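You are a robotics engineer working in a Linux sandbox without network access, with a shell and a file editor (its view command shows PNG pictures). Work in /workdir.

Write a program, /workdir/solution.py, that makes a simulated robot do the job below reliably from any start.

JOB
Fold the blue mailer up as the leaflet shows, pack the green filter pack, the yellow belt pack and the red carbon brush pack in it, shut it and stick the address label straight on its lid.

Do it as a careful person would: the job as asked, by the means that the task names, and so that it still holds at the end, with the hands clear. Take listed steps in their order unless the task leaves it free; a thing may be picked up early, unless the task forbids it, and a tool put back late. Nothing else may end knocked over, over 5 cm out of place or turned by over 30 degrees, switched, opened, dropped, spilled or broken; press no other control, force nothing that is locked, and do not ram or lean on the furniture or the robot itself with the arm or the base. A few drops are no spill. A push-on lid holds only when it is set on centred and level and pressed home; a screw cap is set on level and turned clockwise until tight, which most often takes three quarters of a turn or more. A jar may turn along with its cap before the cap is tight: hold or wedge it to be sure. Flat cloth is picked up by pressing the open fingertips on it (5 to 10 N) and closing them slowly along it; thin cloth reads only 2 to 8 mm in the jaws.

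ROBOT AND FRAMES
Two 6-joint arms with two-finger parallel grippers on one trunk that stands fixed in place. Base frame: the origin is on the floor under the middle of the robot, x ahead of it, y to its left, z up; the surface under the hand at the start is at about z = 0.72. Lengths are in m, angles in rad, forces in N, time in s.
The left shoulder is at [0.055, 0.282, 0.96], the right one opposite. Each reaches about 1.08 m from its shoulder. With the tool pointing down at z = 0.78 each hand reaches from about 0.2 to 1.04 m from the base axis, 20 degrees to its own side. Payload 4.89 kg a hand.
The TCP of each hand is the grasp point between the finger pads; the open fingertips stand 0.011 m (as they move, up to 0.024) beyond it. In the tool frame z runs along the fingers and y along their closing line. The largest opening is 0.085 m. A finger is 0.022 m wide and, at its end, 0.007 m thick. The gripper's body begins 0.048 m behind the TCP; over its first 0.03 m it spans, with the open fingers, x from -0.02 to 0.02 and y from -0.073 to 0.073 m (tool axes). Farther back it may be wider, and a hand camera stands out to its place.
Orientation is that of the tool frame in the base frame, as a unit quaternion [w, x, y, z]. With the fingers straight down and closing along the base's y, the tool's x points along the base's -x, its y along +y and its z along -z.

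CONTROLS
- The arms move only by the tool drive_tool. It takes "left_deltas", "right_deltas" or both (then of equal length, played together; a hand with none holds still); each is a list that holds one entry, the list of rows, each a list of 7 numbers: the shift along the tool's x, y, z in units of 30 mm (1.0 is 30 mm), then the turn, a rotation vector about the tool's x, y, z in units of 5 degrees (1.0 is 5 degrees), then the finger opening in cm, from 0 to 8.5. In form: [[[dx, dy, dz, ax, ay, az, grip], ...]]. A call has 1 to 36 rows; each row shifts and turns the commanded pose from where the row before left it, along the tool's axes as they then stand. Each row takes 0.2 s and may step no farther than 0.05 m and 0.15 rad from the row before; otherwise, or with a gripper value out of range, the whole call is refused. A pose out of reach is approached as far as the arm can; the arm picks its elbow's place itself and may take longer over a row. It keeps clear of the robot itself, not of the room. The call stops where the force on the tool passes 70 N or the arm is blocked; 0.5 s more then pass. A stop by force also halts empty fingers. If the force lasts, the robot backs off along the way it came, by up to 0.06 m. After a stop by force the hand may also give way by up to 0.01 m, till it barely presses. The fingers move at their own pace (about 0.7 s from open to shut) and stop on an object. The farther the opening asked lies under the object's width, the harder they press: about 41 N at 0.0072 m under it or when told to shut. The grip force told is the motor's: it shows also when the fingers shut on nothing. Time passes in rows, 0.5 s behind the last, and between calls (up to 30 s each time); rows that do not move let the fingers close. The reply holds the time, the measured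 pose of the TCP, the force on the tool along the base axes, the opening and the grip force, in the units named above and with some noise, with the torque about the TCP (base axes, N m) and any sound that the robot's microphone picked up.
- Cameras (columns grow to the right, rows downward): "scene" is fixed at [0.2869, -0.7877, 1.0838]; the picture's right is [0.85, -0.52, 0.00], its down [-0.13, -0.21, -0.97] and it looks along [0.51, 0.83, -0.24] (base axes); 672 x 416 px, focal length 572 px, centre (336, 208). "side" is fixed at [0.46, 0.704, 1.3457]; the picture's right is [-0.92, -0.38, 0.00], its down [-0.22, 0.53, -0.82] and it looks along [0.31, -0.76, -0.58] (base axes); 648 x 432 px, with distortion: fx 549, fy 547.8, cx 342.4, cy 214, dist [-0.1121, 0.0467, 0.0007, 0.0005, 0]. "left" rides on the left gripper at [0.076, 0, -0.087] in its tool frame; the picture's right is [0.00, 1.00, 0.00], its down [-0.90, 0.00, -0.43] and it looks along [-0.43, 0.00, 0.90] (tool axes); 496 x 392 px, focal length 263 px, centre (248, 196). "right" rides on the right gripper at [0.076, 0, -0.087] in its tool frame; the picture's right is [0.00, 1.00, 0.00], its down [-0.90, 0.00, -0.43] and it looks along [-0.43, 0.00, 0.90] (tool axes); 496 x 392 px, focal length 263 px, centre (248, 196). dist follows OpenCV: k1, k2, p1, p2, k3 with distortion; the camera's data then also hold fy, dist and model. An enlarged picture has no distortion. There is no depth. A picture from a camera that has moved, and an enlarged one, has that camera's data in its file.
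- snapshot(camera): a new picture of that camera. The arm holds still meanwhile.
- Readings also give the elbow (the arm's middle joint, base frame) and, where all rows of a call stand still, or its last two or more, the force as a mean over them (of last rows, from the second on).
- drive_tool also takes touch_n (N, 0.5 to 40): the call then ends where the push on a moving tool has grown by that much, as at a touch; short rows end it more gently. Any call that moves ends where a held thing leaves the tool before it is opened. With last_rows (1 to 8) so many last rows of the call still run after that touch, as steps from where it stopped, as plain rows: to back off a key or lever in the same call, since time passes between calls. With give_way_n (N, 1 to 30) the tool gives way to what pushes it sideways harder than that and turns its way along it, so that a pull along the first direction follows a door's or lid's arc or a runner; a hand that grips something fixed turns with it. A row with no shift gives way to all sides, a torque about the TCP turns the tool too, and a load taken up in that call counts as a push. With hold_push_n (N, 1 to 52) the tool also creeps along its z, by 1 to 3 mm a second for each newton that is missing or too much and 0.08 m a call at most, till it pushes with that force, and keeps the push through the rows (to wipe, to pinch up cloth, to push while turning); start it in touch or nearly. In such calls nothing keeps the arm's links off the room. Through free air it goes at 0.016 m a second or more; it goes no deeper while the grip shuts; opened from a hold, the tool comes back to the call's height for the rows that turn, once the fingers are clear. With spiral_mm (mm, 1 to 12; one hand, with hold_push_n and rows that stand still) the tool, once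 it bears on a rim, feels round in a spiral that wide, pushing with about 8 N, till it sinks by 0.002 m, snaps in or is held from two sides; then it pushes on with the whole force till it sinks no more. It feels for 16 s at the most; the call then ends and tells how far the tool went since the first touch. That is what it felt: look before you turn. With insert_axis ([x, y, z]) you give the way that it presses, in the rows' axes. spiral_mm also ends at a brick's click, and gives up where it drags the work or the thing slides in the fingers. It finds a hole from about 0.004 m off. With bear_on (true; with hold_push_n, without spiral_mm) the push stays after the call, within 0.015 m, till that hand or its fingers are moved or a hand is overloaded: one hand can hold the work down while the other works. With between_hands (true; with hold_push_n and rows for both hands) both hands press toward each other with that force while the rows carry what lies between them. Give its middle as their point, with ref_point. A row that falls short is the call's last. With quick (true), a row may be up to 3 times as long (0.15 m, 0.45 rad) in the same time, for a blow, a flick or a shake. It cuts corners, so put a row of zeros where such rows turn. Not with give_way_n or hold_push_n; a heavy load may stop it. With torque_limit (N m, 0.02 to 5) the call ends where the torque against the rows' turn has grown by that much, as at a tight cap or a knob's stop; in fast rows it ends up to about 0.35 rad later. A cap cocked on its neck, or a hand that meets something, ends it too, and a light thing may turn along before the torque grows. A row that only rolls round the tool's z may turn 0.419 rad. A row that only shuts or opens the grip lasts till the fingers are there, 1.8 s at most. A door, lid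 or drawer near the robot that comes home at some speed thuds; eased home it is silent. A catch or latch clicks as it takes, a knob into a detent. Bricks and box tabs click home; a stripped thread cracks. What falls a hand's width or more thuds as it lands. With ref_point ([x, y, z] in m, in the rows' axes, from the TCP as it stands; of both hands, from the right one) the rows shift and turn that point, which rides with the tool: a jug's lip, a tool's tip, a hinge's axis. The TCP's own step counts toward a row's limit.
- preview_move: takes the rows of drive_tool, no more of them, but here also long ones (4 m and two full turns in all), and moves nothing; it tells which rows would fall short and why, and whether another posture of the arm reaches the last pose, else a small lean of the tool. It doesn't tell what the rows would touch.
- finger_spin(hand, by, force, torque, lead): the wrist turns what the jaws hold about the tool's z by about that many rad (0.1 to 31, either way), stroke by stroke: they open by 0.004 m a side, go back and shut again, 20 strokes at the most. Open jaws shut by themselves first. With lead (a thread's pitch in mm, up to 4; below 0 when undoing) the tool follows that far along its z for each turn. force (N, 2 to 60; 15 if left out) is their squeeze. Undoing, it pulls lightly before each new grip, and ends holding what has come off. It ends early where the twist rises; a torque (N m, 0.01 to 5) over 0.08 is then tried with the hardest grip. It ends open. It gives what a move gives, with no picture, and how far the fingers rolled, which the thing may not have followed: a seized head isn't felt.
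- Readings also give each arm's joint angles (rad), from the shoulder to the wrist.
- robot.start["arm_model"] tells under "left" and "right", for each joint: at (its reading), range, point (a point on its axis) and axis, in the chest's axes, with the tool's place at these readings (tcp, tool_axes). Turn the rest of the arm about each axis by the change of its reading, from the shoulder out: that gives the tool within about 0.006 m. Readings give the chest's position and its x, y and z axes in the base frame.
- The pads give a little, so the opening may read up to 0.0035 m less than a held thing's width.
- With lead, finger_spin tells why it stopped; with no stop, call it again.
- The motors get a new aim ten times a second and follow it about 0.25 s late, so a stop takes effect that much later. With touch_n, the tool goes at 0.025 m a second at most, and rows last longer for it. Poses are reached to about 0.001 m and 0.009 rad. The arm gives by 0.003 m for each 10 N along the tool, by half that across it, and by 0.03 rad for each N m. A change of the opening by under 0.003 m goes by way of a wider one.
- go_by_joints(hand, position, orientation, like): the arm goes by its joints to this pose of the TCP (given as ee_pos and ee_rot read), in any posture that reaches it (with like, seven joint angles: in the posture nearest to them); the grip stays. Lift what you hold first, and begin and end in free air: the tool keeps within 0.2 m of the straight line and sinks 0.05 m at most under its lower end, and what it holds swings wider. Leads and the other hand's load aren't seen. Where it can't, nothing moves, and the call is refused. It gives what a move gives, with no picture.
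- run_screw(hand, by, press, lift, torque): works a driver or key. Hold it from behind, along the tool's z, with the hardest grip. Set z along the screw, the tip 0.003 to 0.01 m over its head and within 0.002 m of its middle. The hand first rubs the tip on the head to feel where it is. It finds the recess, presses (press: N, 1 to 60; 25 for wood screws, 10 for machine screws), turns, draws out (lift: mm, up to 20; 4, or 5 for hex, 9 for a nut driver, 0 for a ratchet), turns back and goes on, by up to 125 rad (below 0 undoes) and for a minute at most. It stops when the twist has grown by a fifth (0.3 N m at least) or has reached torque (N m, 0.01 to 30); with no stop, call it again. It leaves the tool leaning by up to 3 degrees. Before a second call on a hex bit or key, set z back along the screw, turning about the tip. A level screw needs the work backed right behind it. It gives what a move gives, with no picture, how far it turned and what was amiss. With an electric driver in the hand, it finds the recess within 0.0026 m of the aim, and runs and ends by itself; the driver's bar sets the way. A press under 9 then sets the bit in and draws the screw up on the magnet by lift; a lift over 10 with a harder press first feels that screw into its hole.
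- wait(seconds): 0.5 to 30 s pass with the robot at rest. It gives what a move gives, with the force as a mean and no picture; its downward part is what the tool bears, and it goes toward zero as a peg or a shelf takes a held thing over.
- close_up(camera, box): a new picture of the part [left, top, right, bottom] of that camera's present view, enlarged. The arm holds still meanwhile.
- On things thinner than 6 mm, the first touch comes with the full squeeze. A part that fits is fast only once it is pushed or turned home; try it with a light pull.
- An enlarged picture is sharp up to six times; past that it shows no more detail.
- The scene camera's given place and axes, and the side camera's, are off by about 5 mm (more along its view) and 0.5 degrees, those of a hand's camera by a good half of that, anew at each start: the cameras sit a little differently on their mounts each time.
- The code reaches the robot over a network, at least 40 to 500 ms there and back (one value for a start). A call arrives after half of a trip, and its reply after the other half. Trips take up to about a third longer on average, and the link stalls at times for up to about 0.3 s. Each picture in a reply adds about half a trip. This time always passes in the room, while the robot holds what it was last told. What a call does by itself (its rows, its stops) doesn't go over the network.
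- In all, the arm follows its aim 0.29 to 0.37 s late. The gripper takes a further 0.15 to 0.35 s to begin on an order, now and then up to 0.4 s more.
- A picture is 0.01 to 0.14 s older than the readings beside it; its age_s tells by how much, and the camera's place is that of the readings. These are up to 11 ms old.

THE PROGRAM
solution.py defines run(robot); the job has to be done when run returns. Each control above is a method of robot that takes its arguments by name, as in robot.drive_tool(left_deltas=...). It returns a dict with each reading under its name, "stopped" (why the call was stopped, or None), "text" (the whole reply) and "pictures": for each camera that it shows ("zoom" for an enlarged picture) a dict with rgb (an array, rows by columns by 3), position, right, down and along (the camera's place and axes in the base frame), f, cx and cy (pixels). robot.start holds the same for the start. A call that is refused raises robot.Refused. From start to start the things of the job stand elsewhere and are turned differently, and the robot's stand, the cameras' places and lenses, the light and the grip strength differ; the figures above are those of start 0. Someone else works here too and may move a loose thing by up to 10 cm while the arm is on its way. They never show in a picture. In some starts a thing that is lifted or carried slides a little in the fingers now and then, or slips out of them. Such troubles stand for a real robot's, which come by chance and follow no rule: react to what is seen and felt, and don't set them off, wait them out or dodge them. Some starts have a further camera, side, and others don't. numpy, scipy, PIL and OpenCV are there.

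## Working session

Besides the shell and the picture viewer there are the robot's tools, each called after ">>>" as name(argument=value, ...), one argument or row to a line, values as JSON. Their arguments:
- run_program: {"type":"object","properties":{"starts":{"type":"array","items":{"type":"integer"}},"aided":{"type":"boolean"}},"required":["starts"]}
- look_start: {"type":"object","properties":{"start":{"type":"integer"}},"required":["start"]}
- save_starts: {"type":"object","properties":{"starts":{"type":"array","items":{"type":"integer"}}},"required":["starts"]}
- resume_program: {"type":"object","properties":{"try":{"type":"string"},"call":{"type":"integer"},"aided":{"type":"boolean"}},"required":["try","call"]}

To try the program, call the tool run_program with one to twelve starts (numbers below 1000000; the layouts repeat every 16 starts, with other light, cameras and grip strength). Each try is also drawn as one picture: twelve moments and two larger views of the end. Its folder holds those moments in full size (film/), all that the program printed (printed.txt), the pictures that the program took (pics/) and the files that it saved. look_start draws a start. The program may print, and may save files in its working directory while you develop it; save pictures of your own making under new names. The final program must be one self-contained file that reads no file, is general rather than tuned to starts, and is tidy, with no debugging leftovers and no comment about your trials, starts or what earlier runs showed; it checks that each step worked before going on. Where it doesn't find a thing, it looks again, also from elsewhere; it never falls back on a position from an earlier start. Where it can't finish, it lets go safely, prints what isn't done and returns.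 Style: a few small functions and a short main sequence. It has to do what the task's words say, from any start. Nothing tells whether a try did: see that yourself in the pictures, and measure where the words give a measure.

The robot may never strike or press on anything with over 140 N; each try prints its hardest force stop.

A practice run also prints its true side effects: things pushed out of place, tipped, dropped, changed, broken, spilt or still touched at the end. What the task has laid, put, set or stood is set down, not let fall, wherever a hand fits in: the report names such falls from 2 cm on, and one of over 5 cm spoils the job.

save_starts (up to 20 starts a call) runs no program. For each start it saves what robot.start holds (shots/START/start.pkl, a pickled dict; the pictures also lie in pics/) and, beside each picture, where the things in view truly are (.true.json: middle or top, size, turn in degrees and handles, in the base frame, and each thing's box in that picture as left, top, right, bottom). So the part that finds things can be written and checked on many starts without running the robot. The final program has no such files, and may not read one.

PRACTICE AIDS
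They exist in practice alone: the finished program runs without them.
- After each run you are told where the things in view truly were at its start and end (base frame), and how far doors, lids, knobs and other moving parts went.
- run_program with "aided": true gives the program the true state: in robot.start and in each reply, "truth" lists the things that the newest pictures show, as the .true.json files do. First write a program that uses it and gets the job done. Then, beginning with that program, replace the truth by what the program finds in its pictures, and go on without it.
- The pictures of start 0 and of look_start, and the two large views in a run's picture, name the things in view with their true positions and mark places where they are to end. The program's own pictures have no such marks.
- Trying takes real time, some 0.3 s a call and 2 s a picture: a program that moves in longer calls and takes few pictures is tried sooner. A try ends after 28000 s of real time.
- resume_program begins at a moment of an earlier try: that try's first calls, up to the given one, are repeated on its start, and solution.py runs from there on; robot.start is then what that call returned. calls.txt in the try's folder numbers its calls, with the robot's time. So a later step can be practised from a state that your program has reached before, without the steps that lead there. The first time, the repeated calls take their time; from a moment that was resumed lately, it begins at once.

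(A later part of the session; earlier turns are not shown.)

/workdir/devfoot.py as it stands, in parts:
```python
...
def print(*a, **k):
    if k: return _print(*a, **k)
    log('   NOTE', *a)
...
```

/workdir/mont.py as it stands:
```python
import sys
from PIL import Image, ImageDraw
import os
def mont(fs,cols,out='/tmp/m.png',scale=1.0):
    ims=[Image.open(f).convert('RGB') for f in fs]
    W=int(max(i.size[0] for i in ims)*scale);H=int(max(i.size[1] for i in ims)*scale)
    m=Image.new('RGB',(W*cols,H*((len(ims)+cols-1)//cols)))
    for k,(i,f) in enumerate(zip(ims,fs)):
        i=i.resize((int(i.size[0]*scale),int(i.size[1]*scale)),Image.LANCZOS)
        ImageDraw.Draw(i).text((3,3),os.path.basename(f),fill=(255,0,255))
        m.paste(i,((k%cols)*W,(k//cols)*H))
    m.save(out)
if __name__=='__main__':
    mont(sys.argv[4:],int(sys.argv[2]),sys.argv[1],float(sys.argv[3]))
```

View /workdir/runs/099_start211/film.png

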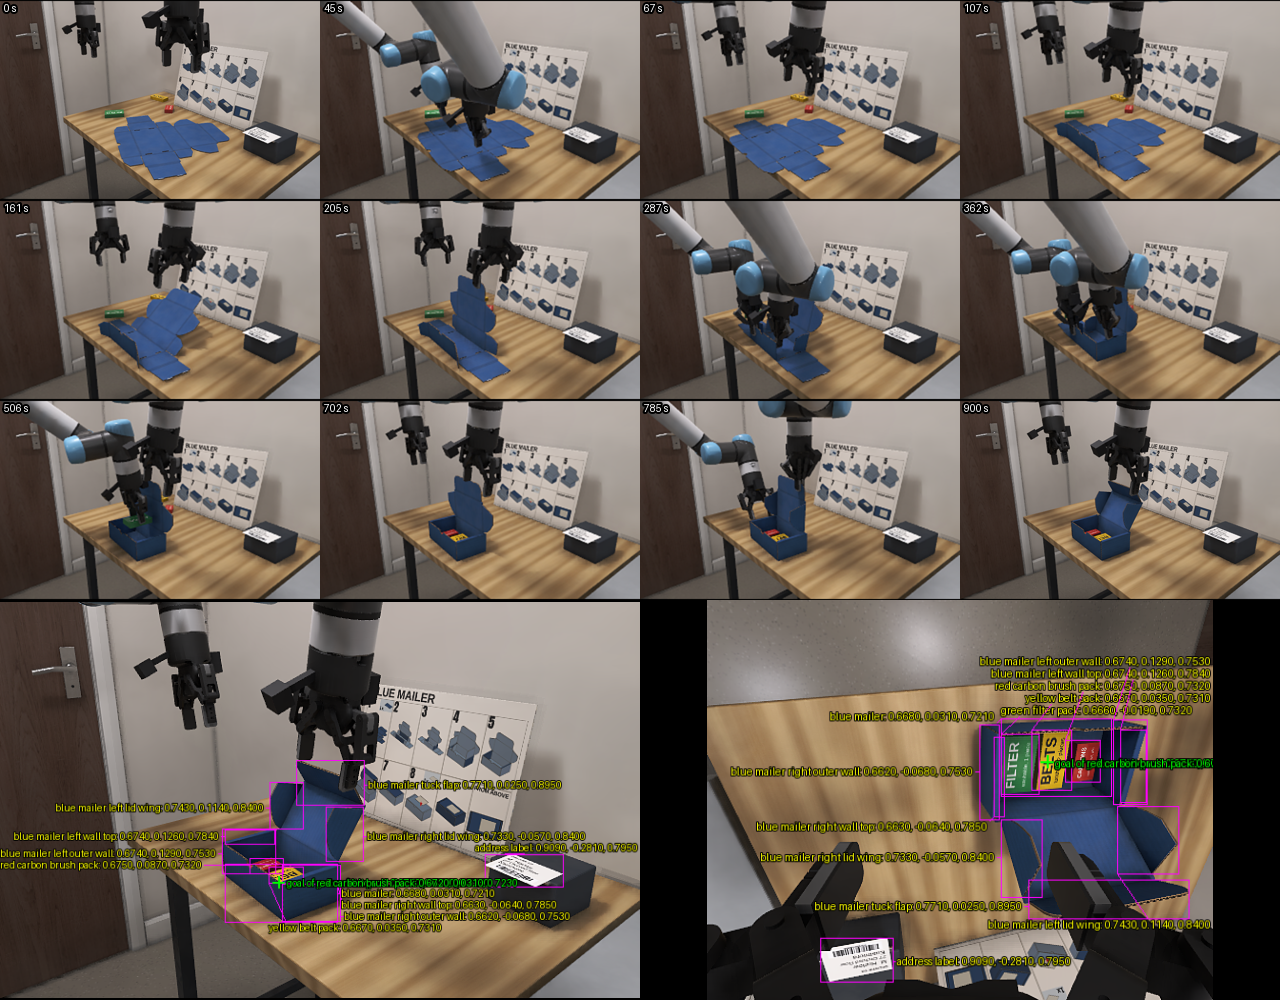

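```bash
cd /workdir; cat devfoot.py; cat src/z_main.py; cat src/c_motion.py
```

```text
# ======== development harness (not part of the final program)
import pickle, glob, time, sys, traceback
np.set_printoptions(precision=1, suppress=True, linewidth=200)
LOG = open('log.txt', 'w'); T0 = time.time()
def log(*a): print(*a, file=LOG); LOG.flush()
TRIES = 3
Cell.force = lambda self, side: np.array(self.reading[HAND[side] + '_ft_force'], float)
_print = print
def print(*a, **k):
    if k: return _print(*a, **k)
    log('   NOTE', *a)
def short(n): return ''.join(w[0] for w in n.split()).upper()+('g' if 'wing' in n else '')
class Spy:
    def __init__(s, robot):
        s.r = robot; s.start = robot.start; s.Refused = robot.Refused; s.n = 0; s.T = {}; s.cell = None; s.t = 0; s.shots = 0; s.truth(robot.start)
    def truth(s, st):
        for t in st.get('truth') or []: s.T[t['name']] = t; t['n'] = s.n
    def __getattr__(s, name):
        def call(**k):
            out = getattr(s.r, name)(**k); s.n += 1; s.truth(out); c = s.cell
            fr = [f for f in traceback.extract_stack()[:-1] if f.name not in ('move', 'move_both', 'look_from', 'views', '<listcomp>', '<lambda>', '<dictcomp>')]
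            tag = f'{fr[-2].name}>{fr[-1].name}:{fr[-1].lineno}'
            if name == 'snapshot':
                pickle.dump(dict(picture=out['pictures'][k['camera']], reading={a: b for a, b in c.reading.items() if a not in ('pictures', 'truth', 'arm_model')}, truth=out.get('truth'), state=state(c), tag=tag, camera=k['camera']), open(f'snap_{s.n:03d}.pkl', 'wb'))
            if 't' in out:
                old = c.reading; c.reading = out; s.t = out['t']
                extra = [l[:110] for l in out['text'].split('\n') if not l.startswith(('t:', 'left_', 'right_', 'chest', 'left joints', 'right joints', 'stops so far'))]
                f = c.box or Frame(0, 0, 720, 0)
                log(f"#{s.n} t={out['t']:.0f} {tag}", *[f"{HAND[h][0].upper()}{f.local(c.hand(h).tip)} F{rot_z(-f.yaw)@c.force(h)} g{c.gap(h):.1f}" for h in SIDES if HAND[h]+'_deltas' in k or np.linalg.norm(c.force(h)) > 6], *extra)
                c.reading = old
            return out
        return call
    def report(s, what=''):
        c = s.cell; m = s.T.get('blue mailer'); o = f'   == {what} #{s.n} real {time.time()-T0:.0f} box {np.array(c.box) if c.box else None} ' + ' '.join(f'{short(k)}={v:.0f}' for k, v in c.angles.items())
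        if m and c.box:
            o += f"\n      TRUE off {c.box.local(np.array(m['centre'])*1000)-(0,0,1.5)} yaw {wrap(m['yaw']+90-c.box.yaw):.1f} tilt {m['tilt']} " + ' '.join(sorted(f"{short(n[12:])}={t['now']:.0f}" for n, t in s.T.items() if 'now' in t and s.n-t['n'] < 2 and abs(t['now']) > 2.5))
        log(o)
def state(c): return pickle.loads(pickle.dumps({k: plain(v) for k, v in c.__dict__.items() if k not in ('robot', 'reading', 'move')}))
def plain(v):
    if isinstance(v, (Frame, Pose)): return (type(v).__name__, tuple(v))
    if isinstance(v, dict): return {k: plain(x) for k, x in v.items()}
    return v
def unplain(v):
    if isinstance(v, tuple) and len(v) == 2 and isinstance(v[0], str) and v[0] in ('Frame', 'Pose'): return globals()[v[0]](*v[1])
    if isinstance(v, dict): return {k: unplain(x) for k, x in v.items()}
    return v
def run(robot):
    global SPY
    SPY = spy = Spy(robot); marks = {}; first = 0
    if RESUME:
        marks = pickle.load(open(f'/workdir/runs/{RESUME[0]}/marks.pkl', 'rb')); first = RESUME[1]
        cell = Cell.__new__(Cell); spy.n, st, cell.reading = marks[first]; cell.__dict__.update(unplain(st)); cell.robot = spy
    else: cell = Cell(spy)
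    spy.cell = cell
    for i, (name, step, expected) in list(enumerate(JOB))[first:LAST]:
        marks[i] = (spy.n, state(cell), {a: b for a, b in cell.reading.items() if a not in ('pictures', 'truth', 'arm_model')}); pickle.dump(marks, open('marks.pkl', 'wb'))
        log(f'STEP {i} {name} (call {spy.n})')
        try:
            if not any(attempt(cell, step, expected) for _ in range(TRIES)): raise Trouble('gave up')
        except Exception:
            log('FAILED', traceback.format_exc()[-900:]); spy.report('failed'); spy.snapshot(camera='left'); spy.snapshot(camera='right'); spy.report('failed'); _print('failed at', i, name); return
        log(f'   real {time.time()-T0:.0f}')
    marks[LAST or len(JOB)] = (spy.n, state(cell), {a: b for a, b in cell.reading.items() if a not in ('pictures', 'truth', 'arm_model')}); pickle.dump(marks, open('marks.pkl', 'wb'))
    extra(cell, spy)
def extra(cell, spy): pass
_inside=packs_inside
def packs_inside(cell):
    r=_inside(cell); o='   packs '+' '.join(f'{k[0]}{np.array(v)[[0,1,3]]}' for k,v in r.items())
    if SPY.T:
        b=true_box(SPY); o+=' TRUE '+' '.join(f"{n[0]}{b.local(np.array(t['centre'])*1000)[:2]}" for n,t in SPY.T.items() if 'pack' in n and SPY.n-t['n']<1)+f' box {cell.box.local(b[:3])[:2]}'
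    log(o); return r


# ---------------------------------------------------------------- the job

def creases(side, angle, *parts):
    return {f"{HAND[side]} {part}": angle for part in parts}


def ears(wall):
    return {f"{name} {wall} ear": -17 for name in HAND.values()}


JOB = [  # what is done, how, and at what angles the creases should stand afterward
    ("find the things", survey, None),
    ("slide the blank to the table's edge", slide_to_edge, None),
    ("fold the front wall", fold_front, {"front": 87, **ears("front")}),
    ("raise the lid", raise_lid, {"back": 40}),
    ("fold the back wall", fold_back, {"back": 87, **ears("back")}),
    ("fold the left ears", partial(fold_ears, side=LEFT), creases(LEFT, 88, "front ear", "back ear")),
    ("fold the right ears", partial(fold_ears, side=RIGHT), creases(RIGHT, 88, "front ear", "back ear")),
    ("lock the right wall", partial(lock_side, side=RIGHT), creases(RIGHT, 90, "outer", "top", "inner")),
    ("lock the left wall", partial(lock_side, side=LEFT), creases(LEFT, 90, "outer", "top", "inner")),
    ("press the side walls home", seat_sides, {}),
    ("put the packs in", pack_mailer, {}),
    ("fold the left wing", partial(fold_wing, side=LEFT), creases(LEFT, 90, "wing")),
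    ("fold the right wing", partial(fold_wing, side=RIGHT), creases(RIGHT, 90, "wing")),
    ("fold the tuck", fold_tuck, {"tuck": 75, "lid": -3}),
    ("tuck the lid in", tuck_lid_in, {"lid": 77, "tuck": 98}),
    ("press the lid shut", press_lid, {"lid": 90, "tuck": 90}),
    ("peel the label", peel_label, None),
    ("lay the label on the lid", lay_label, None),
    ("press the label down", press_label, None)]


def let_go(cell):
    """Set down what is carried, open the fingers and draw the hands up, one that holds card last."""
    cell.settle(*SIDES)
    if cell.laden:
        cell.laden, pose = False, cell.where(LEFT, BASE)
        cell.move(LEFT, pose.by(0, 0, TABLE_HEIGHT + GRIP_HEIGHT - pose.tip[2]).slow(5), frame=BASE, touch_n=4)
    for side in sorted(SIDES, key=lambda side: 0.8 < cell.gap(side) < 12):
        pose = cell.where(side, BASE).open(min(cell.gap(side) + 30, 85))
        with suppress(Trouble):
            cell.move(side, *[pose] * 4, pose.back(25).by(0, 0, 90).slow(15), frame=BASE)


def bring_back(cell):
    """Take the mailer back if it has been pushed out of place and no wing is in the hand's way."""
    if not cell.workplace or cell.angles.get("left wing", 0) > 45:
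        return
    if cell.angles.get("front", 0) < 75:
        if not lies_at(cell, cell.workplace, 12, 25, 6):
            slide_to_edge(cell)
    elif not lies_at(cell, cell.workplace, 22, 25, 7):
        carry(cell, cell.workplace)


def attempt(cell, action, expected):
    """Carry out a step and check it; after a failure, let go and see how things stand."""
    try:
        bring_back(cell)
        action(cell)
        if expected is not None:
            measure(cell, expected)
            hidden = {name: angle for name, angle in expected.items() if name.endswith(("top", "inner", "tuck"))}
            for name, angle in expected.items():
                if name not in hidden and angle > 0 and cell.angles[name] < angle - (5 if name.endswith("wing") else 14):
                    raise Trouble(f"the {name} crease stands at {cell.angles[name]:.0f} degrees")
            cell.angles.update(hidden)
        return True
    except (Trouble, cell.robot.Refused) as trouble:
        print("Trouble:", trouble)
    with suppress(Trouble, cell.robot.Refused):
        let_go(cell)
        if cell.box and cell.table:
            measure(cell, expected or {})
    return False


def run(robot):
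    cell = Cell(robot)
    for done, (_, action, expected) in enumerate(JOB):
        if not any(attempt(cell, action, expected) for _ in range(3)):
            print("Not done:", "; ".join(name for name, *_ in JOB[done:]))
            return
    print("The mailer is folded, packed, shut and labelled.")
# ---------------------------------------------------------------- motion

ROW_TURN = 0.14
SHOULDER, ARM_REACH, WRIST = vec(60, 420, 960), 905, 266  # the left arm's; the wrist lies behind the fingertips


def overreach(side, wrist):
    return np.linalg.norm(wrist - SHOULDER * (1, side, 1)) - ARM_REACH


def stepped(start, path):
    """The path cut into poses that lie one row apart."""
    poses = []
    for end in path:
        turn = Rotation.from_matrix(start.axes.T @ end.axes).as_rotvec()
        shift = end.tcp() - start.tcp()
        count = int(max(1, np.ceil(np.linalg.norm(shift) / end.step), np.ceil(np.linalg.norm(turn) / ROW_TURN)))
        for share in np.arange(1, count + 1) / count:
            axes = start.axes @ Rotation.from_rotvec(turn * share).as_matrix()
            poses.append(end._replace(tip=start.tcp() + shift * share + axes[:, 2] * finger_reach(end.gap), axes=axes))
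        start = end
    return poses


def rows_for(start, poses):
    rows = []
    for a, b in zip([start] + poses, poses):
        turn = Rotation.from_matrix(a.axes.T @ b.axes).as_rotvec(degrees=True)
        rows.append([float(x) for x in (*a.axes.T @ (b.tcp() - a.tcp()) / 30, *turn / 5, b.gap / 10)])
    return rows


class Cell:
    """The robot, and what is known about the things before it."""

    def __init__(self, robot):
        self.robot, self.reading, self.laden, self.clicks = robot, robot.start, False, 0
        self.aim = {side: self.hand(side) for side in SIDES}
        self.mounts = {side: np.zeros(6) for side in SIDES}
        self.box = self.table = self.workplace = self.label = None
        self.angles, self.packs, self.packed = {}, {}, set()

    def gap(self, side):
        return float(np.clip(1000 * self.reading[HAND[side] + "_finger_gap"], 0, 85))

    def hand(self, side, gap=None):
        """The measured pose in the base frame."""
        gap = self.gap(side) if gap is None else gap
        axes = Rotation.from_quat(np.roll(self.reading[HAND[side] + "_ee_rot"], -1)).as_matrix()
        return Pose(1000 * np.array(self.reading[HAND[side] + "_ee_pos"]) + axes[:, 2] * finger_reach(gap), axes, gap)

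    def where(self, side, frame=None):
        return (frame or self.box).local_pose(self.aim[side]).slow(45)

    def settle(self, *sides):
        """Take the measured pose as the commanded one: after a stop, or in free air."""
        for side in sides:
            self.aim[side] = self.hand(side, self.aim[side].gap)

    def move(self, side, *path, **options):
        return self.move_both({side: path}, **options)

    def move_both(self, paths, frame=None, rest=0, **options):
        """Follow the paths together and rest for some rows; False if a touch has ended it."""
        paths = {side: [(frame or self.box).world_pose(pose) for pose in path] for side, path in paths.items()}
        for _ in range(12):
            paths = {side: stepped(self.aim[side], path) for side, path in paths.items()}
            count, rest = max(map(len, paths.values())) + rest, 0
            paths = {side: path + path[-1:] * (count - len(path)) for side, path in paths.items()}
            rows = {HAND[side] + "_deltas": [rows_for(self.aim[side], path[:36])] for side, path in paths.items()}
            self.reading = self.robot.drive_tool(**rows, **options)
            self.clicks += len(re.findall(r"heard:.*click", self.reading["text"]))
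            stop = self.reading["stopped"] or "".join(re.findall(r"out of reach.*", self.reading["text"]))
            row = re.search(r"row (\d+)", stop)
            done = int(row[1]) if row else min(count, 36)
            self.aim.update({side: path[done - 1] for side, path in paths.items()})
            if "left the tool" in stop:  # this stop also slackens a hand that holds the work down
                paths = {side: paths[side][done - 1:] if side in paths else [self.aim[side]] for side in SIDES}
                self.settle(*SIDES)
                continue
            if stop:
                self.settle(*paths)
                if "as much as was asked" in stop:
                    return False
                if "out of reach" not in stop or "would meet" in stop:
                    self.settle(*SIDES)
                    raise Trouble(stop)
            if done == count:
                return True
            paths = {side: path[done:] for side, path in paths.items()}
        raise Trouble("a move was stopped again and again")

    def views(self, *sides, pictures=None):
        hands = {side: self.hand(side) for side in SIDES}
        return [View((pictures or self.robot.snapshot(camera=HAND[side])["pictures"])[HAND[side]], side, self.mounts[side], hands)
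                for side in sides]

    def look_from(self, poses, frame=None):
        self.move_both({side: [pose] for side, pose in poses.items()}, frame, rest=1)
        self.settle(*poses)
        return self.views(*poses)
```

```bash
cd /workdir; cat src/f_fold.py; for r in 098_start179 098_start180 098_start181 098_start183 098_start203 095_start174; do grep -n "STEP 13" -A9 runs/$r/log.txt | cut -c1-200; done
```

```text
# ---------------------------------------------------------------- folding the tray

FINGER_END = np.array([(x, side * y, -h) for x in (-11, 11) for side in SIDES for y, h in ((6.5, 0), (12, 7))])


def pushing(point, push, along, axes):
    """The shut fingers with their foremost corner behind this point of a panel's middle plane."""
    corners = FINGER_END @ axes.T
    touch = np.average(corners, 0, np.exp(corners @ push))
    return Pose(point - push * ((corners @ push).max() + CARD / 2) - along * (touch @ along), axes)


def hold_down(cell, side, u, v, axes, gap, hover=25):
    """Pin the card to the table with two open fingertips, at about 25 N."""
    touch = Pose(vec(u, v, CARD + 11 * abs(axes[2, 0]) + (gap / 2 + 6) * abs(axes[2, 1])), axes, gap)
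    cell.move(side, touch.by(0, 0, hover), touch.by(0, 0, 6), touch.by(0, 0, -12).slow(3), rest=1)


def rise(cell, side, height):
    cell.move(side, cell.where(side).by(0, 0, height))


def overfold(cell, side, pose):
    """Press a wall down until the fingertips are really at the pose, and let the crease set."""
    extra = 4
    for _ in range(4):
        cell.move(side, pose.by(0, 0, -extra).slow(3), rest=2)
        short = cell.box.local(cell.hand(side).tip)[2] - pose.tip[2]
        if short < 0.8:
            break
        extra += min(1.3 * short, 6)
    cell.move(side, pose.by(0, 0, -extra), rest=7)


def check_pinch(cell, side, panel):
    if not 0.8 < cell.gap(side) < 2 * CARD:
        raise Trouble(f"the {panel} is not in the fingers")


def wall_grip(side):
    return Pose(vec(-WALL_U, side * 50, 33), lean(0, side * 15, -side * 90))


def grip_wall(cell, side):
    """Hold the mailer by its front wall."""
    grip = wall_grip(side)
    cell.move(side, grip.by(0, side * 15, 60).open(45), *map(grip.open, (45, 20, 20, 10, 0, 0)), rest=3)
    check_pinch(cell, side, "front wall")


def release_wall(cell, side):
    grip = wall_grip(side).open(35)
    cell.move(side, *[grip] * 4, grip.by(0, side * 18, 70))


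def nearer_hand(cell):
    return LEFT if cell.box.y > 0 else RIGHT


def carry(cell, goal):
    """Slide the mailer over the table by its front wall."""
    side, goal = nearer_hand(cell), goal._replace(z=cell.box.z)
    grip_wall(cell, side)
    cell.move(side, *[frame.world_pose(wall_grip(side)) for frame in glide(cell.box, goal, 10)], frame=BASE, rest=1)
    cell.box = goal
    release_wall(cell, side)
    measure(cell)


def tilt(cell, side, about_v, start, end, step):
    """Roll the mailer, held by its front wall, about a line on the table."""
    poses = [wall_grip(side).turned(vec(0, about_v, 0), rot_u(-side * angle)) for angle in span(start, end, step)]
    cell.move(side, *poses, rest=2 * (end > 0))


def under_front(side, angle):
    axes = lean(ramp(angle, [45, 100], [-45, 0]), side * 8)
    push, along = vec(sin(angle), 0, cos(angle)), vec(-cos(angle), 0, sin(angle))
    hinge = vec(-WALL_U, side * 50, CARD / 2) - push * CARD / 2 + 11 * axes[:, 0]
    if angle < 45:
        return Pose(hinge + 63 * along + 18 * axes[:, 2], axes)
    return Pose(hinge + 45 / sin(max(angle, 90)) * along, axes)


def fold_front(cell):
    """Lift the overhanging front wall from below and fold it far over, so that it springs back upright."""
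    side = nearer_hand(cell)
    under = partial(under_front, side)
    before, above = Pose(under(-5).tip - (35, 0, 0), lean(-25, side * 8)), Pose(vec(-9, side * 50, 47), lean(0, side * 8), 0, 6)
    hold_down(cell, -side, 64, -side * 25, lean(0, -side * 35, side * 90), 65)
    cell.move(side, before.by(0, 0, 120), before, *map(under, span(-5, 130, 7)), above, rest=1)
    overfold(cell, side, above.by(3, 0, -11.5))
    cell.move(side, above, *map(under, span(130, 95, 10)), under(95).by(-25, 0, 0).slow(8), under(95).by(-25, 0, 50))
    rise(cell, -side, 130)


def under_lid(angle, radius=181, v=60):
    axes = lean(ramp(angle, [16, 35, 70], [-13, -8, 10]), ramp(angle, [25, 55, 100, 130], [60, 50, 50, 45]))
    push, along = vec(-sin(angle), 0, cos(angle)), vec(cos(angle), 0, sin(angle))
    pose = pushing(vec(WALL_U, v, CARD / 2) + radius * along, push, along, axes)
    return pose.by(*-push * ramp(angle, [0, 90], [16, 0]))


def raise_lid(cell):
    """Tilt the blank to get a finger under the tuck, and swing the lid up on the back wall."""
    under, out = under_lid(19, v=55), under_lid(35, v=150)
    cell.move(LEFT, Pose(vec(100, 150, 130), under.axes), under.by(0, 80, 80))
    grip_wall(cell, RIGHT)
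    tilt(cell, RIGHT, -165, 0, 19.5, 3)
    cell.move(LEFT, under.by(0, 55, 0), under.slow(12), rest=1)
    tilt(cell, RIGHT, -165, 19.5, 0, 3)
    release_wall(cell, RIGHT)
    hold_down(cell, RIGHT, -8, -20, lean(-13), 80, hover=85)
    cell.move(LEFT, *[under_lid(angle, v=55) for angle in span(19, 94, 6)], rest=4)
    cell.move(LEFT, *[under_lid(angle, v=55) for angle in span(94, 35, 12)], out, out.by(-80, 50, 80))
    rise(cell, RIGHT, 100)


def fold_back(cell):
    """Fold the back wall far over; the finger moves down from the tuck onto the wall itself."""
    hold_down(cell, RIGHT, 0, -215, lean(0, 0, 90), 65)
    behind = [under_lid(angle) for angle in span(cell.angles["back"] - 11, 70, 8)]
    over = [*map(under_lid, span(70, 132, 6)), *[under_lid(133, r, ramp(r, [76, 165], [30, 60])) for r in span(181, 76, 18)]]
    cell.move(LEFT, behind[0].by(-50, 130, 70), behind[0].by(0, 80, 0), *behind, *over, rest=1)
    overfold(cell, LEFT, under_lid(152, 60, 30))
    cell.move(LEFT, *over[::-1], over[0].by(0, 70, 20), over[0].by(-100, 140, 20))
    rise(cell, RIGHT, 110)


def behind_ear(wall, side, angle, sag=0):
    """The wall is +1 for the back and -1 for the front; it may sag outward by some degrees."""
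    along, push = vec(-wall * sin(angle), side * cos(angle), 0), vec(-wall * cos(angle), -side * sin(angle), 0)
    if wall > 0:
        stages = [-15, 5, 25, 45, 105, 125, 145, 162]
        axes = lean(ramp(angle, stages, [1, -5, -13, -20, -20, -25, -30, -33]),
                    side * ramp(angle, stages, [56, 51, 50, 45, 45, 35, 26, 24]))
        radius, height = ramp(angle, [-35, -15, 25], [43, 38, 39]), 19
    else:
        axes, radius, height = lean(ramp(angle, [0, 90], [-10, 0]), side * 8), 32, 36
    pose = pushing(vec(wall * WALL_U, side * 95.7, 0) + radius * along, push, along, axes)
    return pose.by(wall * sag * ramp(angle, [-20, 30], [0.9, 0]), 0, height - pose.tip[2])


def fold_ears(cell, side):
    def sweep(wall, start, end, step):
        sag = max(88 - cell.angles["back" if wall > 0 else "front"], 0)
        return [behind_ear(wall, side, angle, sag) for angle in span(start, end, step)]

    grip_wall(cell, -side)
    if cell.angles[HAND[side] + " back ear"] < 75:
        inward, outward = sweep(1, -38, 170, 9), sweep(1, 170, 70, 14)
        cell.move(side, inward[0].by(-20, side * 48, 45), inward[0].by(0, side * 34, 3), *inward, rest=8)
        cell.move(side, *outward, outward[-1].by(-25, side * 40, 60))
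    inward, outward = sweep(-1, -48, 170, 10), sweep(-1, 170, 75, 14)
    cell.move(side, inward[0].by(0, 0, 50), *inward, rest=8)
    cell.move(side, *outward, outward[-1].by(0, 0, 60))
    release_wall(cell, -side)


def push_lid(cell, side):
    """Push the lid forward from behind, so that the back wall stands upright."""
    def at(u, v=60, z=208, step=45):
        return Pose(vec(u, side * v, z), lean(-10, side * 10), 0, step)

    cell.move(side, at(0, 190, 245), at(140, 170, 245), at(140, z=245), at(140, z=200), at(51, step=12), rest=1)
    cell.move(side, at(88, step=12), at(88, z=250), at(0, 190, 250))


FROM_OUTSIDE = {"u": [-3, -3, -4, -5, -6, -8], "radius": [120, 118, 115, 112, 110, 110], "behind": [10, 10, 10, 10, 9, 8],
                "forward": [-8] * 6, "outward": [47, 49, 48, 37, 24, 5], "roll": [0] * 6}
FROM_FRONT = {"u": [-27, -27, -27, -22, -15, -8], "radius": [110, 102, 96, 103, 110, 110], "behind": [10, 11, 12, 11, 10, 8],
              "forward": [-57, -55, -48, -36, -21, -8], "outward": [0, 18, 44, 40, 25, 5], "roll": [0, -12, -20, -20, -14, 0]}


def under_side(side, angle, way):
    """The ways keep the fingers off the flap's corner, which would catch on them."""
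    u, radius, behind, forward, outward, roll = (ramp(angle, [12, 30, 50, 65, 80, 100], values) for values in way.values())
    return Pose(vec(u, side * (WALL_V + radius * cos(angle) + behind * sin(angle)),
                    CARD / 2 + radius * sin(angle) - behind * cos(angle)), lean(forward, side * outward, side * roll))


def over_side(side, angle):
    """The inner finger turns the inner wall down while the outer finger comes to lie outside."""
    axes, gap = lean(-8, side * ramp(angle, [110, 150], [5, 0])), ramp(angle, [110, 165], [0, 50])
    touch = vec(-6, side * (93 + 47 * cos(angle) + 2 * sin(angle)), 65.2 + 47 * sin(angle) - 2 * cos(angle))
    return Pose(touch + side * axes[:, 1] * (gap / 2 + 6.5), axes, gap)


def beside_wall(side, angle, outward=45, gap=85):
    """The outer fingertip behind the outer wall, which stands at this angle."""
    axes = lean(-8, side * outward)
    touch = vec(-6, side * (WALL_V + 45 * cos(angle) + 3 * sin(angle)), CARD / 2 + 45 * sin(angle) - 3 * cos(angle))
    return Pose(touch - side * axes[:, 1] * gap / 2, axes, gap, 10)


def astride(side, gap, height=35):
    return Pose(vec(-6, side * (101.5 - gap / 2), height), lean(-8), gap)


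def roll_side(cell, side):
    """Tilt the mailer to get a finger under the side flap, raise it and roll it over the ears."""
    by_feeder = clearance(cell.box.shifted(0, side * 250), [(-150, 70, 160)], feeder_points(cell)) < 0
    raising = [under_side(side, angle, FROM_FRONT if by_feeder else FROM_OUTSIDE) for angle in span(12, 100, 5)]
    under = raising[0]
    cell.move(side, under.by(-67, 0, 80) if by_feeder else under.back(90))
    tilt(cell, -side, -side * WALL_V, 0, 9.5, 2)
    cell.move(side, under.by(-57, 0, 0) if by_feeder else under.back(45), under.slow(10), rest=1)
    tilt(cell, -side, -side * WALL_V, 9.5, 0, 2)
    cell.move(side, *raising)
    check_pinch(cell, -side, "front wall")
    cell.move(side, *[over_side(side, angle) for angle in span(110, 180, 5)], rest=2)


def regain_side(cell, side, outer, bend):
    """Bring a side flap upright that was partly or wholly rolled and has sprung open."""
    if bend < 80:
        rolling = [over_side(side, angle) for angle in span(90 + bend, 180, 5)]
        raising = [rolling[0].turned(vec(0, side * WALL_V, 0), rot_u(side * (angle - 90))).slow(10)
                   for angle in span(outer - 12, 90, 5)]
    else:
        rolling = [beside_wall(side, 90, 45 * share, 50 + 35 * share) for share in span(1, 0, 0.1)]
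        raising = [beside_wall(side, angle) for angle in span(np.clip(outer - 15, 22, 32), 90, 6)]
    cell.move(side, raising[0].back(70).slow(45), *raising, *rolling, rest=1)


def pinch_side(cell, side):
    """Pinch the double wall flat. Rocking the hand outward lifts the tabs over the floor."""
    shut = astride(side, 11).open(0)
    for most in (6, 10, 10, 12, 12, 12):
        rocking = [shut.turned(shut.tip, rot_u(-side * most * share)) for share in (0.3, 0.6, 1, 1, 1, 0.6, 0.3, 0)]
        cell.move(side, *[shut] * 3, *rocking, rest=2)
        if cell.gap(side) < 11:
            break
    if not 2 * CARD < cell.gap(side) < 11:
        raise Trouble("the side wall does not fold flat")


def stroke_side(cell, side, gap):
    """Press down until the fingers slide on the double wall and drag its inner half along."""
    grip = astride(side, 11).open(gap)
    cell.move(side, *[grip] * 5)
    for depth in (11, 15, 19):
        cell.move(side, grip.by(0, 0, -depth).slow(2), rest=1)
        if cell.clicks or cell.box.local(cell.hand(side).tip)[2] < grip.tip[2] - 5:
            break
    cell.move(side, *[astride(side, 13, 24)] * 4, astride(side, 13).slow(5))


def latch_side(cell, side):
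    """Stroke the inner wall down, with one grip after another, until its tabs click into the floor."""
    closing = [astride(side, gap) for gap in (45, 40, 35, 30, 25, 21, 18, 15, 12) for _ in range(2)]
    cell.move(side, astride(side, 50).slow(7), *closing)
    for gap in (6, 4.5, 7, 3.5, 5.5, 3):
        pinch_side(cell, side)
        stroke_side(cell, side, gap)
        if cell.clicks:
            break
    cell.move(side, *[astride(side, gap) for gap in (20, 25, 25)], astride(side, 25, 80))


def seat_side(cell, side):
    above = Pose(vec(-6, side * 94.5, 80), lean(-8))
    cell.move(side, above, rest=3)
    cell.settle(side)
    cell.move(side, above.by(0, 0, -6), above.by(0, 0, -25).slow(3), rest=2)
    cell.move(side, above, above.by(-10, side * 40, 55))


def lock_side(cell, side):
    """Fold a side wall over the ears and press its tabs home."""
    outer, top, inner = (cell.angles.get(HAND[side] + part, 0) for part in (" outer", " top", " inner"))
    if outer < 75:
        cell.clicks = 0
    grip_wall(cell, -side)
    if cell.angles["back"] < 87:
        push_lid(cell, side)
    if outer > 25 and top + inner > 20:
        regain_side(cell, side, outer, top + inner)
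    else:
        roll_side(cell, side)
    latch_side(cell, side)
    seat_side(cell, side)
    release_wall(cell, -side)
    if not cell.clicks:
        raise Trouble("the side wall's tabs have not clicked home")


def seat_sides(cell):
    """With the back wall upright, both side walls sink in farther."""
    for side in SIDES:
        seat_side(cell, side)
        cell.move(side, lookout(side))
269:STEP 13 fold the tuck (call 311)
270-#312 t=684 fold_tuck>brace:1202 L[ -4.  104.   62.5] F[-3.9  0.9 30.3] g66.5
271-#313 t=692 attempt>fold_tuck:1248 L[ -3.7 104.4  62.2] F[-4.2  0.1 29.4] g65.8 R[ 56.7 -49.2 197.5] F[-1.   1.3  0.1] g2.7
272-#314 t=700 attempt>fold_tuck:1251 L[ -3.  104.5  61.8] F[-2.5  0.7 28.2] g65.8 R[121.  -48.9 128.9] F[1.8 0.9 5.1] g3.1
273-#315 t=700 attempt>fold_tuck:1251 L[ -2.9 104.6  61.8] F[-2.1  1.1 26.8] g65.8 R[121.  -49.  128.8] F[1.3 0.6 4.5] g3.1
274-#316 t=707 attempt>fold_tuck:1253 L[ -2.8 104.6  61.7] F[-2.   2.2 26.7] g65.8 R[ -27.3 -110.6  248.2] F[-0.6  0.5 -0.2] g30.2
275-#317 t=711 fold_tuck>release_brace:1206 L[-40.4 185.1 255.4] F[0.6 0.3 0.1] g84.7
276-#318 t=715 measure>look_round:555 L[-40.3 185.  255.1] F[ 0.1  0.3 -0.2] g84.7 R[ -39.1 -183.4  255.1] F[-0.1 -0.5 -1. ] g85.0
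277-#321 t=720 measure>look_round:555 L[ 19.5 169.5 249. ] F[ 0.2 -0.1 -0.5] g84.7 R[  19.8 -170.4  248.9] F[ 0.5 -1.9  0.6] g85.0
278-#324 t=723 measure>measure:627 L[-40.1 185.2 255.4] F[-0.6 -0.7 -0.4] g84.7 R[ -40.1 -185.   255.4] F[ 0.6  0.2 -0.7] g85.0
256:STEP 13 fold the tuck (call 295)
257-#296 t=724 fold_tuck>brace:1202 L[ -3.5 102.8  63.4] F[-4.   0.5 31.4] g64.5
258-#297 t=731 attempt>fold_tuck:1248 L[ -3.4 102.5  63.2] F[-2.6  0.5 30.9] g64.1 R[ 54.7 -49.7 197.4] F[-1.7  1.2  0.2] g2.6
259-#298 t=739 attempt>fold_tuck:1251 L[ -2.9 102.7  62.8] F[-1.7  1.5 28.8] g64.1 R[118.9 -48.7 128.7] F[1.2 3.1 4.6] g3.2
260-#299 t=740 attempt>fold_tuck:1251 L[ -2.9 102.7  62.8] F[-1.4  0.4 28.8] g64.1 R[119.  -48.7 128.5] F[1.  3.2 4.3] g3.2
261-#300 t=747 attempt>fold_tuck:1253 L[ -2.6 102.8  62.6] F[-2.2  1.6 29.4] g64.1 R[ -29.2 -110.4  248.7] F[-1.1 -0.3  0.4] g30.4
262-#301 t=751 fold_tuck>release_brace:1206 L[-40.3 184.4 254.7] F[ 0.2 -0.3  0.6] g85.0
263-#302 t=756 measure>look_round:555 L[-40.3 184.4 254.7] F[-1.  -0.6  0.4] g85.0 R[ -39.9 -184.7  254.3] F[-0.6 -0.2 -0.9] g84.7
264-#305 t=760 measure>look_round:555 L[ 18.7 170.5 250. ] F[0.3 0.7 0.6] g85.0 R[  19.3 -169.6  249.8] F[ 0.7 -1.  -0.5] g84.7
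265-#308 t=765 measure>measure:627 L[-38.5 184.5 255.3] F[-0.2  0.   0.8] g85.0 R[ -39.3 -185.5  255.1] F[-0.1  0.   0.4] g84.7
258:STEP 13 fold the tuck (call 297)
259-#298 t=700 fold_tuck>brace:1202 L[ -4.3 102.4  63.3] F[-3.1 -0.8 31.2] g65.4
260-#299 t=707 attempt>fold_tuck:1248 L[ -4.  102.   63.4] F[-4.  -0.2 29.8] g65.4 R[ 55.6 -50.1 197.7] F[-1.2  0.4 -0.4] g3.3
261-#300 t=715 attempt>fold_tuck:1251 L[ -3.6 102.6  63.1] F[-1.5 -0.6 29.1] g65.4 R[119.6 -49.5 129. ] F[2.1 1.7 5.3] g3.3
262-#301 t=716 attempt>fold_tuck:1251 L[ -3.6 102.6  63.1] F[-2.2 -0.6 29. ] g65.4 R[119.6 -49.5 128.9] F[1.8 1.1 5.1] g3.3
263-#302 t=724 attempt>fold_tuck:1253 L[ -3.5 102.9  62.9] F[-2.   0.4 28.9] g65.4 R[ -29.7 -111.1  247.8] F[-0.6  1.   0.3] g30.0
264-#303 t=728 fold_tuck>release_brace:1206 L[-41.1 184.7 256. ] F[ 0.2  0.3 -0.6] g85.0
265-#304 t=733 measure>look_round:555 L[-40.9 184.6 255.8] F[-0.  -0.1 -0.7] g84.9 R[ -40.4 -185.   254.9] F[ 0.2 -0.4 -0.3] g84.9
266-#307 t=737 measure>look_round:555 L[ 19.6 169.8 250.1] F[ 0.4 -0.6 -0.1] g84.9 R[  20.3 -169.4  249.8] F[-0.   1.   0.7] g84.9
267-#310 t=741 measure>measure:627 L[-39.6 184.8 254.2] F[ 0.4 -0.6 -0.7] g84.9 R[ -39.8 -185.1  255. ] F[ 0.2 -0.   0.6] g84.9
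272:STEP 13 fold the tuck (call 316)
273-#317 t=707 fold_tuck>brace:1202 L[ -3.5 103.3  62.9] F[-3.2 -0.  35.4] g65.2
274-#318 t=714 attempt>fold_tuck:1248 L[ -3.2 103.7  62.7] F[-2.5  0.9 34.3] g65.1 R[ 55.7 -50.2 198.1] F[-0.6 -1.1  0.9] g2.8
275-#319 t=722 attempt>fold_tuck:1251 L[ -3.  103.5  62.6] F[-1.4  0.6 32.7] g65.1 R[119.8 -51.9 128.2] F[ 3.2 -4.4  6.5] g3.0
276-#320 t=723 attempt>fold_tuck:1251 L[ -3.  103.5  62.6] F[-1.9 -0.4 32.6] g65.1 R[119.8 -51.9 128. ] F[ 4.2 -4.7  6.4] g3.0
277-#321 t=731 attempt>fold_tuck:1253 L[ -3.  103.8  62.4] F[-3.2  1.5 32.1] g65.1 R[ -28.7 -108.9  248.3] F[-0.7  0.4  0. ] g30.2
278-#322 t=734 fold_tuck>release_brace:1206 L[-39.6 184.  255.2] F[ 0.5 -1.2  0.3] g84.9
279-#323 t=739 measure>look_round:555 L[-39.7 184.1 255.2] F[-0.6  0.3 -0.5] g84.9 R[ -39.8 -185.1  255.2] F[-0.  -0.8  0.1] g85.0
280-#326 t=743 measure>look_round:555 L[ 19.7 169.8 250.6] F[-0.6 -0.5  0. ] g84.9 R[  19.4 -169.6  248.8] F[ 0.  -0.1  0.4] g85.0
281-#329 t=747 measure>measure:627 L[-40.1 185.8 254.5] F[-0.4 -0.7  0.1] g84.9 R[ -39.3 -185.1  256.1] F[ 0.2  0.8 -1. ] g85.0
277:STEP 13 fold the tuck (call 324)
278-#325 t=704 fold_tuck>brace:1202 L[ -4.2 101.7  63. ] F[-1.9  5.6 29. ] g64.4
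279-#326 t=711 attempt>fold_tuck:1248 L[ -4.2 101.4  63. ] F[-0.7  5.7 29.2] g64.4 R[ 56.6 -50.1 196.8] F[-1.3  1.4 -0.2] g3.0
280-#327 t=719 attempt>fold_tuck:1251 L[ -3.5 100.1  62.6] F[-0.2  1.  26.6] g64.0 R[121.2 -50.1 127. ] F[-0.9  1.3  2.7] g3.0
281-#328 t=720 attempt>fold_tuck:1251 L[ -3.5 100.1  62.6] F[-0.4  2.2 26.6] g64.0 R[121.2 -50.1 127. ] F[-0.8  1.7  2.1] g3.0
282-#329 t=726 attempt>fold_tuck:1253 L[ -3.7 100.   62.6] F[-0.1  2.  28.2] g64.3 R[ -29.3 -109.   247.7] F[ 0.2 -0.5  0.6] g30.1
283-#330 t=730 fold_tuck>release_brace:1206 L[-39.9 183.7 255.3] F[ 0.8 -0.4 -0.1] g85.0
284-#331 t=734 measure>look_round:555 L[-40.3 183.7 255. ] F[0.4 0.7 0. ] g85.0 R[ -39.1 -186.9  255.2] F[ 0.1  0.9 -0.6] g85.0
285-#334 t=738 measure>look_round:555 L[ 19.8 170.3 249.3] F[-0.6 -0.1 -0.2] g85.0 R[  21.  -168.6  250.1] F[0.6 0.3 1.3] g85.0
286-#337 t=741 measure>measure:627 L[-40.4 184.9 254.7] F[ 0.7 -0.1 -0.4] g85.0 R[ -40.6 -185.6  255. ] F[-0.3 -0.8  0.2] g85.0
267:STEP 13 fold the tuck (call 307)
268-#308 t=715 fold_tuck>brace:1194 L[ -2.8 104.3  61.8] F[-1.6 -0.6 30.2] g65.0
269-#309 t=722 attempt>fold_tuck:1240 L[ -2.7 104.3  61.8] F[-2.2  0.  31. ] g65.0 R[ 56.7 -50.6 198.5] F[-1.5  1.5  0.4] g3.5
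270-#310 t=730 attempt>fold_tuck:1243 L[ -2.4 104.1  61.5] F[ 0.1 -0.1 29.3] g64.5 R[119.3 -50.6 128.3] F[-1.5 -1.3  3.1] g3.5
271-#311 t=731 attempt>fold_tuck:1243 L[ -2.3 104.2  61.5] F[-0.8 -0.7 29.7] g64.5 R[119.3 -50.6 128.2] F[-1.4 -1.3  2.4] g3.5
272-#312 t=738 attempt>fold_tuck:1245 L[ -2.4 104.5  61.6] F[ 0.   0.3 29.1] g65.2 R[ -28.1 -110.4  250.9] F[-0.1  0.3 -0.1] g30.2
273-#313 t=742 fold_tuck>release_brace:1198 L[-39.7 184.5 254.9] F[-0.1 -0.1  0.3] g84.7
274-#314 t=746 measure>look_round:551 L[-39.6 184.5 255. ] F[ 0.1 -0.1  0.1] g84.7 R[ -40.  -185.4  255.7] F[ 0.5  0.4 -0.2] g84.7
275-#317 t=750 measure>look_round:551 L[ 20.  170.7 249.1] F[ 0.2  1.1 -0.6] g84.7 R[  20.2 -170.   248.3] F[-0.3 -1.2  0.1] g84.7
276-#320 t=753 measure>measure:623 L[-40.2 184.6 255.1] F[ 1.2 -0.1  0.3] g84.7 R[ -39.5 -185.4  255.7] F[-0.3  0.2 -0.1] g84.7
```

```bash
cd /workdir; cat > solution.py <<'EOF'
def run(robot):
    s = robot.start
    print(s["text"][:1500])
    for c in ("right", "scene", "left"):
        robot.snapshot(camera=c)
EOF
```

```text
(no output)
```

>>> resume_program(
  try="099_start211",
  call=327,
  aided=true,
)

```text
start 211: the program ran to its end; ended at 796 s after 3 calls; force stops 0; side effects: spares mailer flap is still touched; spares mailer left side is still touched; spares mailer left roll is still touched; picture: runs/100_start211/film.png
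truly, at the start (base frame, m): blue mailer middle [0.711, 0.025, 0.721], turned -114.0 degrees; green filter pack middle [0.737, 0.313, 0.729], turned 150.0 degrees; blue mailer inside top [0.715, 0.023, 0.723], turned -114.0 degrees; yellow belt pack middle [1.025, 0.352, 0.728], turned 100.0 degrees; red carbon brush pack middle [0.957, 0.2, 0.729], turned -137.0 degrees; address label middle [0.909, -0.281, 0.795], turned -94.0 degrees; blue mailer right inner wall middle [0.631, -0.157, 0.721], turned to 0.0 degrees (shut 90.0, open 0.0); blue mailer left inner wall middle [0.791, 0.207, 0.721], turned to 0.0 degrees (shut 90.0, open 0.0); blue mailer right wall top middle [0.645, -0.126, 0.721], turned to 0.0 degrees (shut 90.0, open 0.0); blue mailer left front ear middle [0.682, 0.167, 0.721], turned to -0.0 degrees (shut 90.0, open 0.0); blue mailer left wall top middle [0.777, 0.176, 0.721], turned to 0.0 degrees (shut 90.0, open 0.0); blue mailer right outer wall middle [0.659, -0.094, 0.721], turned to -0.0 degrees (shut 90.0, open 0.0); blue mailer right back ear middle [0.74, -0.117, 0.721], turned to 0.0 degrees (shut 90.0, open 0.0); blue mailer left outer wall middle [0.763, 0.144, 0.721], turned to -0.0 degrees (shut 90.0, open 0.0); blue mailer right front ear middle [0.587, -0.05, 0.721], turned to -0.0 degrees (shut 90.0, open 0.0); blue mailer right lid wing middle [0.821, -0.144, 0.721], turned to 0.0 degrees (shut 90.0, open 0.0)
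truly, at the end (base frame, m): blue mailer middle [0.663, 0.032, 0.721], turned -95.0 degrees; green filter pack middle [0.66, -0.017, 0.732], turned 175.0 degrees; blue mailer inside top [0.667, 0.032, 0.723], turned -95.0 degrees; yellow belt pack middle [0.662, 0.036, 0.731], turned 175.0 degrees; red carbon brush pack middle [0.671, 0.088, 0.732], turned 177.0 degrees; address label middle [0.909, -0.281, 0.795], turned -94.0 degrees; blue mailer left wall top middle [0.671, 0.127, 0.784], turned to 92.6 degrees (shut 90.0, open 0.0); blue mailer right lid wing middle [0.745, -0.059, 0.833], turned to 97.2 degrees (shut 90.0, open 0.0); blue mailer left outer wall middle [0.671, 0.13, 0.753], turned to 89.8 degrees (shut 90.0, open 0.0); blue mailer left inner wall middle [0.67, 0.123, 0.753], turned to 86.7 degrees (shut 90.0, open 0.0); blue mailer left front ear middle [0.641, 0.129, 0.752], turned to 89.5 degrees (shut 90.0, open 0.0); blue mailer left back ear middle [0.704, 0.124, 0.754], turned to 89.7 degrees (shut 90.0, open 0.0); blue mailer tuck flap middle [0.782, 0.023, 0.858], turned to 115.9 degrees (shut 90.0, open 0.0); blue mailer lid middle [0.765, 0.024, 0.815], turned to -48.6 degrees (shut 90.0, open 0.0); blue mailer left lid wing middle [0.758, 0.112, 0.833], turned to 89.8 degrees (shut 90.0, open 0.0); blue mailer front wall middle [0.61, 0.036, 0.753], turned to 89.7 degrees (shut 90.0, open 0.0)
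truly, parts that move: blue mailer right inner wall turns from 90 (shut) to 0 (open) degrees: 0 at the start, 0 to 107.2 on the way, 91.6 at the end; blue mailer left inner wall turns from 90 (shut) to 0 (open) degrees: 0 at the start, 0 to 109.1 on the way, 86.7 at the end; blue mailer right wall top turns from 90 (shut) to 0 (open) degrees: 0 at the start, -0.4 to 91.9 on the way, 87.8 at the end; blue mailer left front ear turns from 90 (shut) to 0 (open) degrees: -0 at the start, -48.8 to 165.9 on the way, 89.5 at the end; blue mailer left wall top turns from 90 (shut) to 0 (open) degrees: 0 at the start, 0 to 94.8 on the way, 92.6 at the end; blue mailer right outer wall turns from 90 (shut) to 0 (open) degrees: -0 at the start, -0 to 90.5 on the way, 89.6 at the end; blue mailer right back ear turns from 90 (shut) to 0 (open) degrees: 0 at the start, -32.7 to 157.4 on the way, 89.5 at the end; blue mailer left outer wall turns from 90 (shut) to 0 (open) degrees: -0 at the start, -0.1 to 90.4 on the way, 89.8 at the end
t: 794.4
left_ee_pos: [0.6705, 0.1448, 0.7972]
left_ee_rot: [0.161, 0.721, 0.652, -0.171]
left_ft_force: [-1.1, 2.4, 25.8]
left_mean force: [-0.99, 2.14, 25.3]
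left_ft_torque: [-0.28, 0.16, -0.05]
left_finger_gap: 0.0639
left_gripper_force: 9.1
left_joint angles: [0.051, 0.653, 0.0, 1.73, 2.365, 1.098, -1.625]
left_elbow: [0.3152, 0.3998, 1.2985]
right_ee_pos: [0.7556, -0.0293, 0.8668]
right_ee_rot: [0.417, -0.525, 0.585, -0.456]
right_ft_force: [6.5, 2.2, 33.6]
right_mean force: [6.5, 2.43, 33.03]
right_ft_torque: [-0.12, 0.57, 0.09]
right_finger_gap: 0.0098
right_gripper_force: 28.9
right_joint angles: [0.513, 1.073, 0.0, 1.52, 3.875, 2.162, -1.396]
right_elbow: [0.3814, -0.2301, 1.1629]
right joints allow a turn about the tool's z of: [4.363, -1.571]
chest position: [-0.0011, 0.0, 0.96]
chest axes: [[1.0, 0.0, 0.0012], [0.0, 1.0, 0.0], [-0.0012, 0.0, 1.0]]
```

```bash
cd /workdir; ls runs/100_start211/pics runs/100_start211/film; python3 mont.py /tmp/m.png 2 1.4 $(ls runs/100_start211/pics/*.png | tail -3) && echo ok
```

```text
runs/100_start211/film:
00_0s.png
01_45s.png
02_67s.png
03_107s.png
04_141s.png
05_205s.png
06_258s.png
07_362s.png
08_454s.png
09_628s.png
10_743s.png
11_796s.png

runs/100_start211/pics:
379_right.json
379_right.png
380_scene.json
380_scene.png
381_left.json
381_left.png
ok
```

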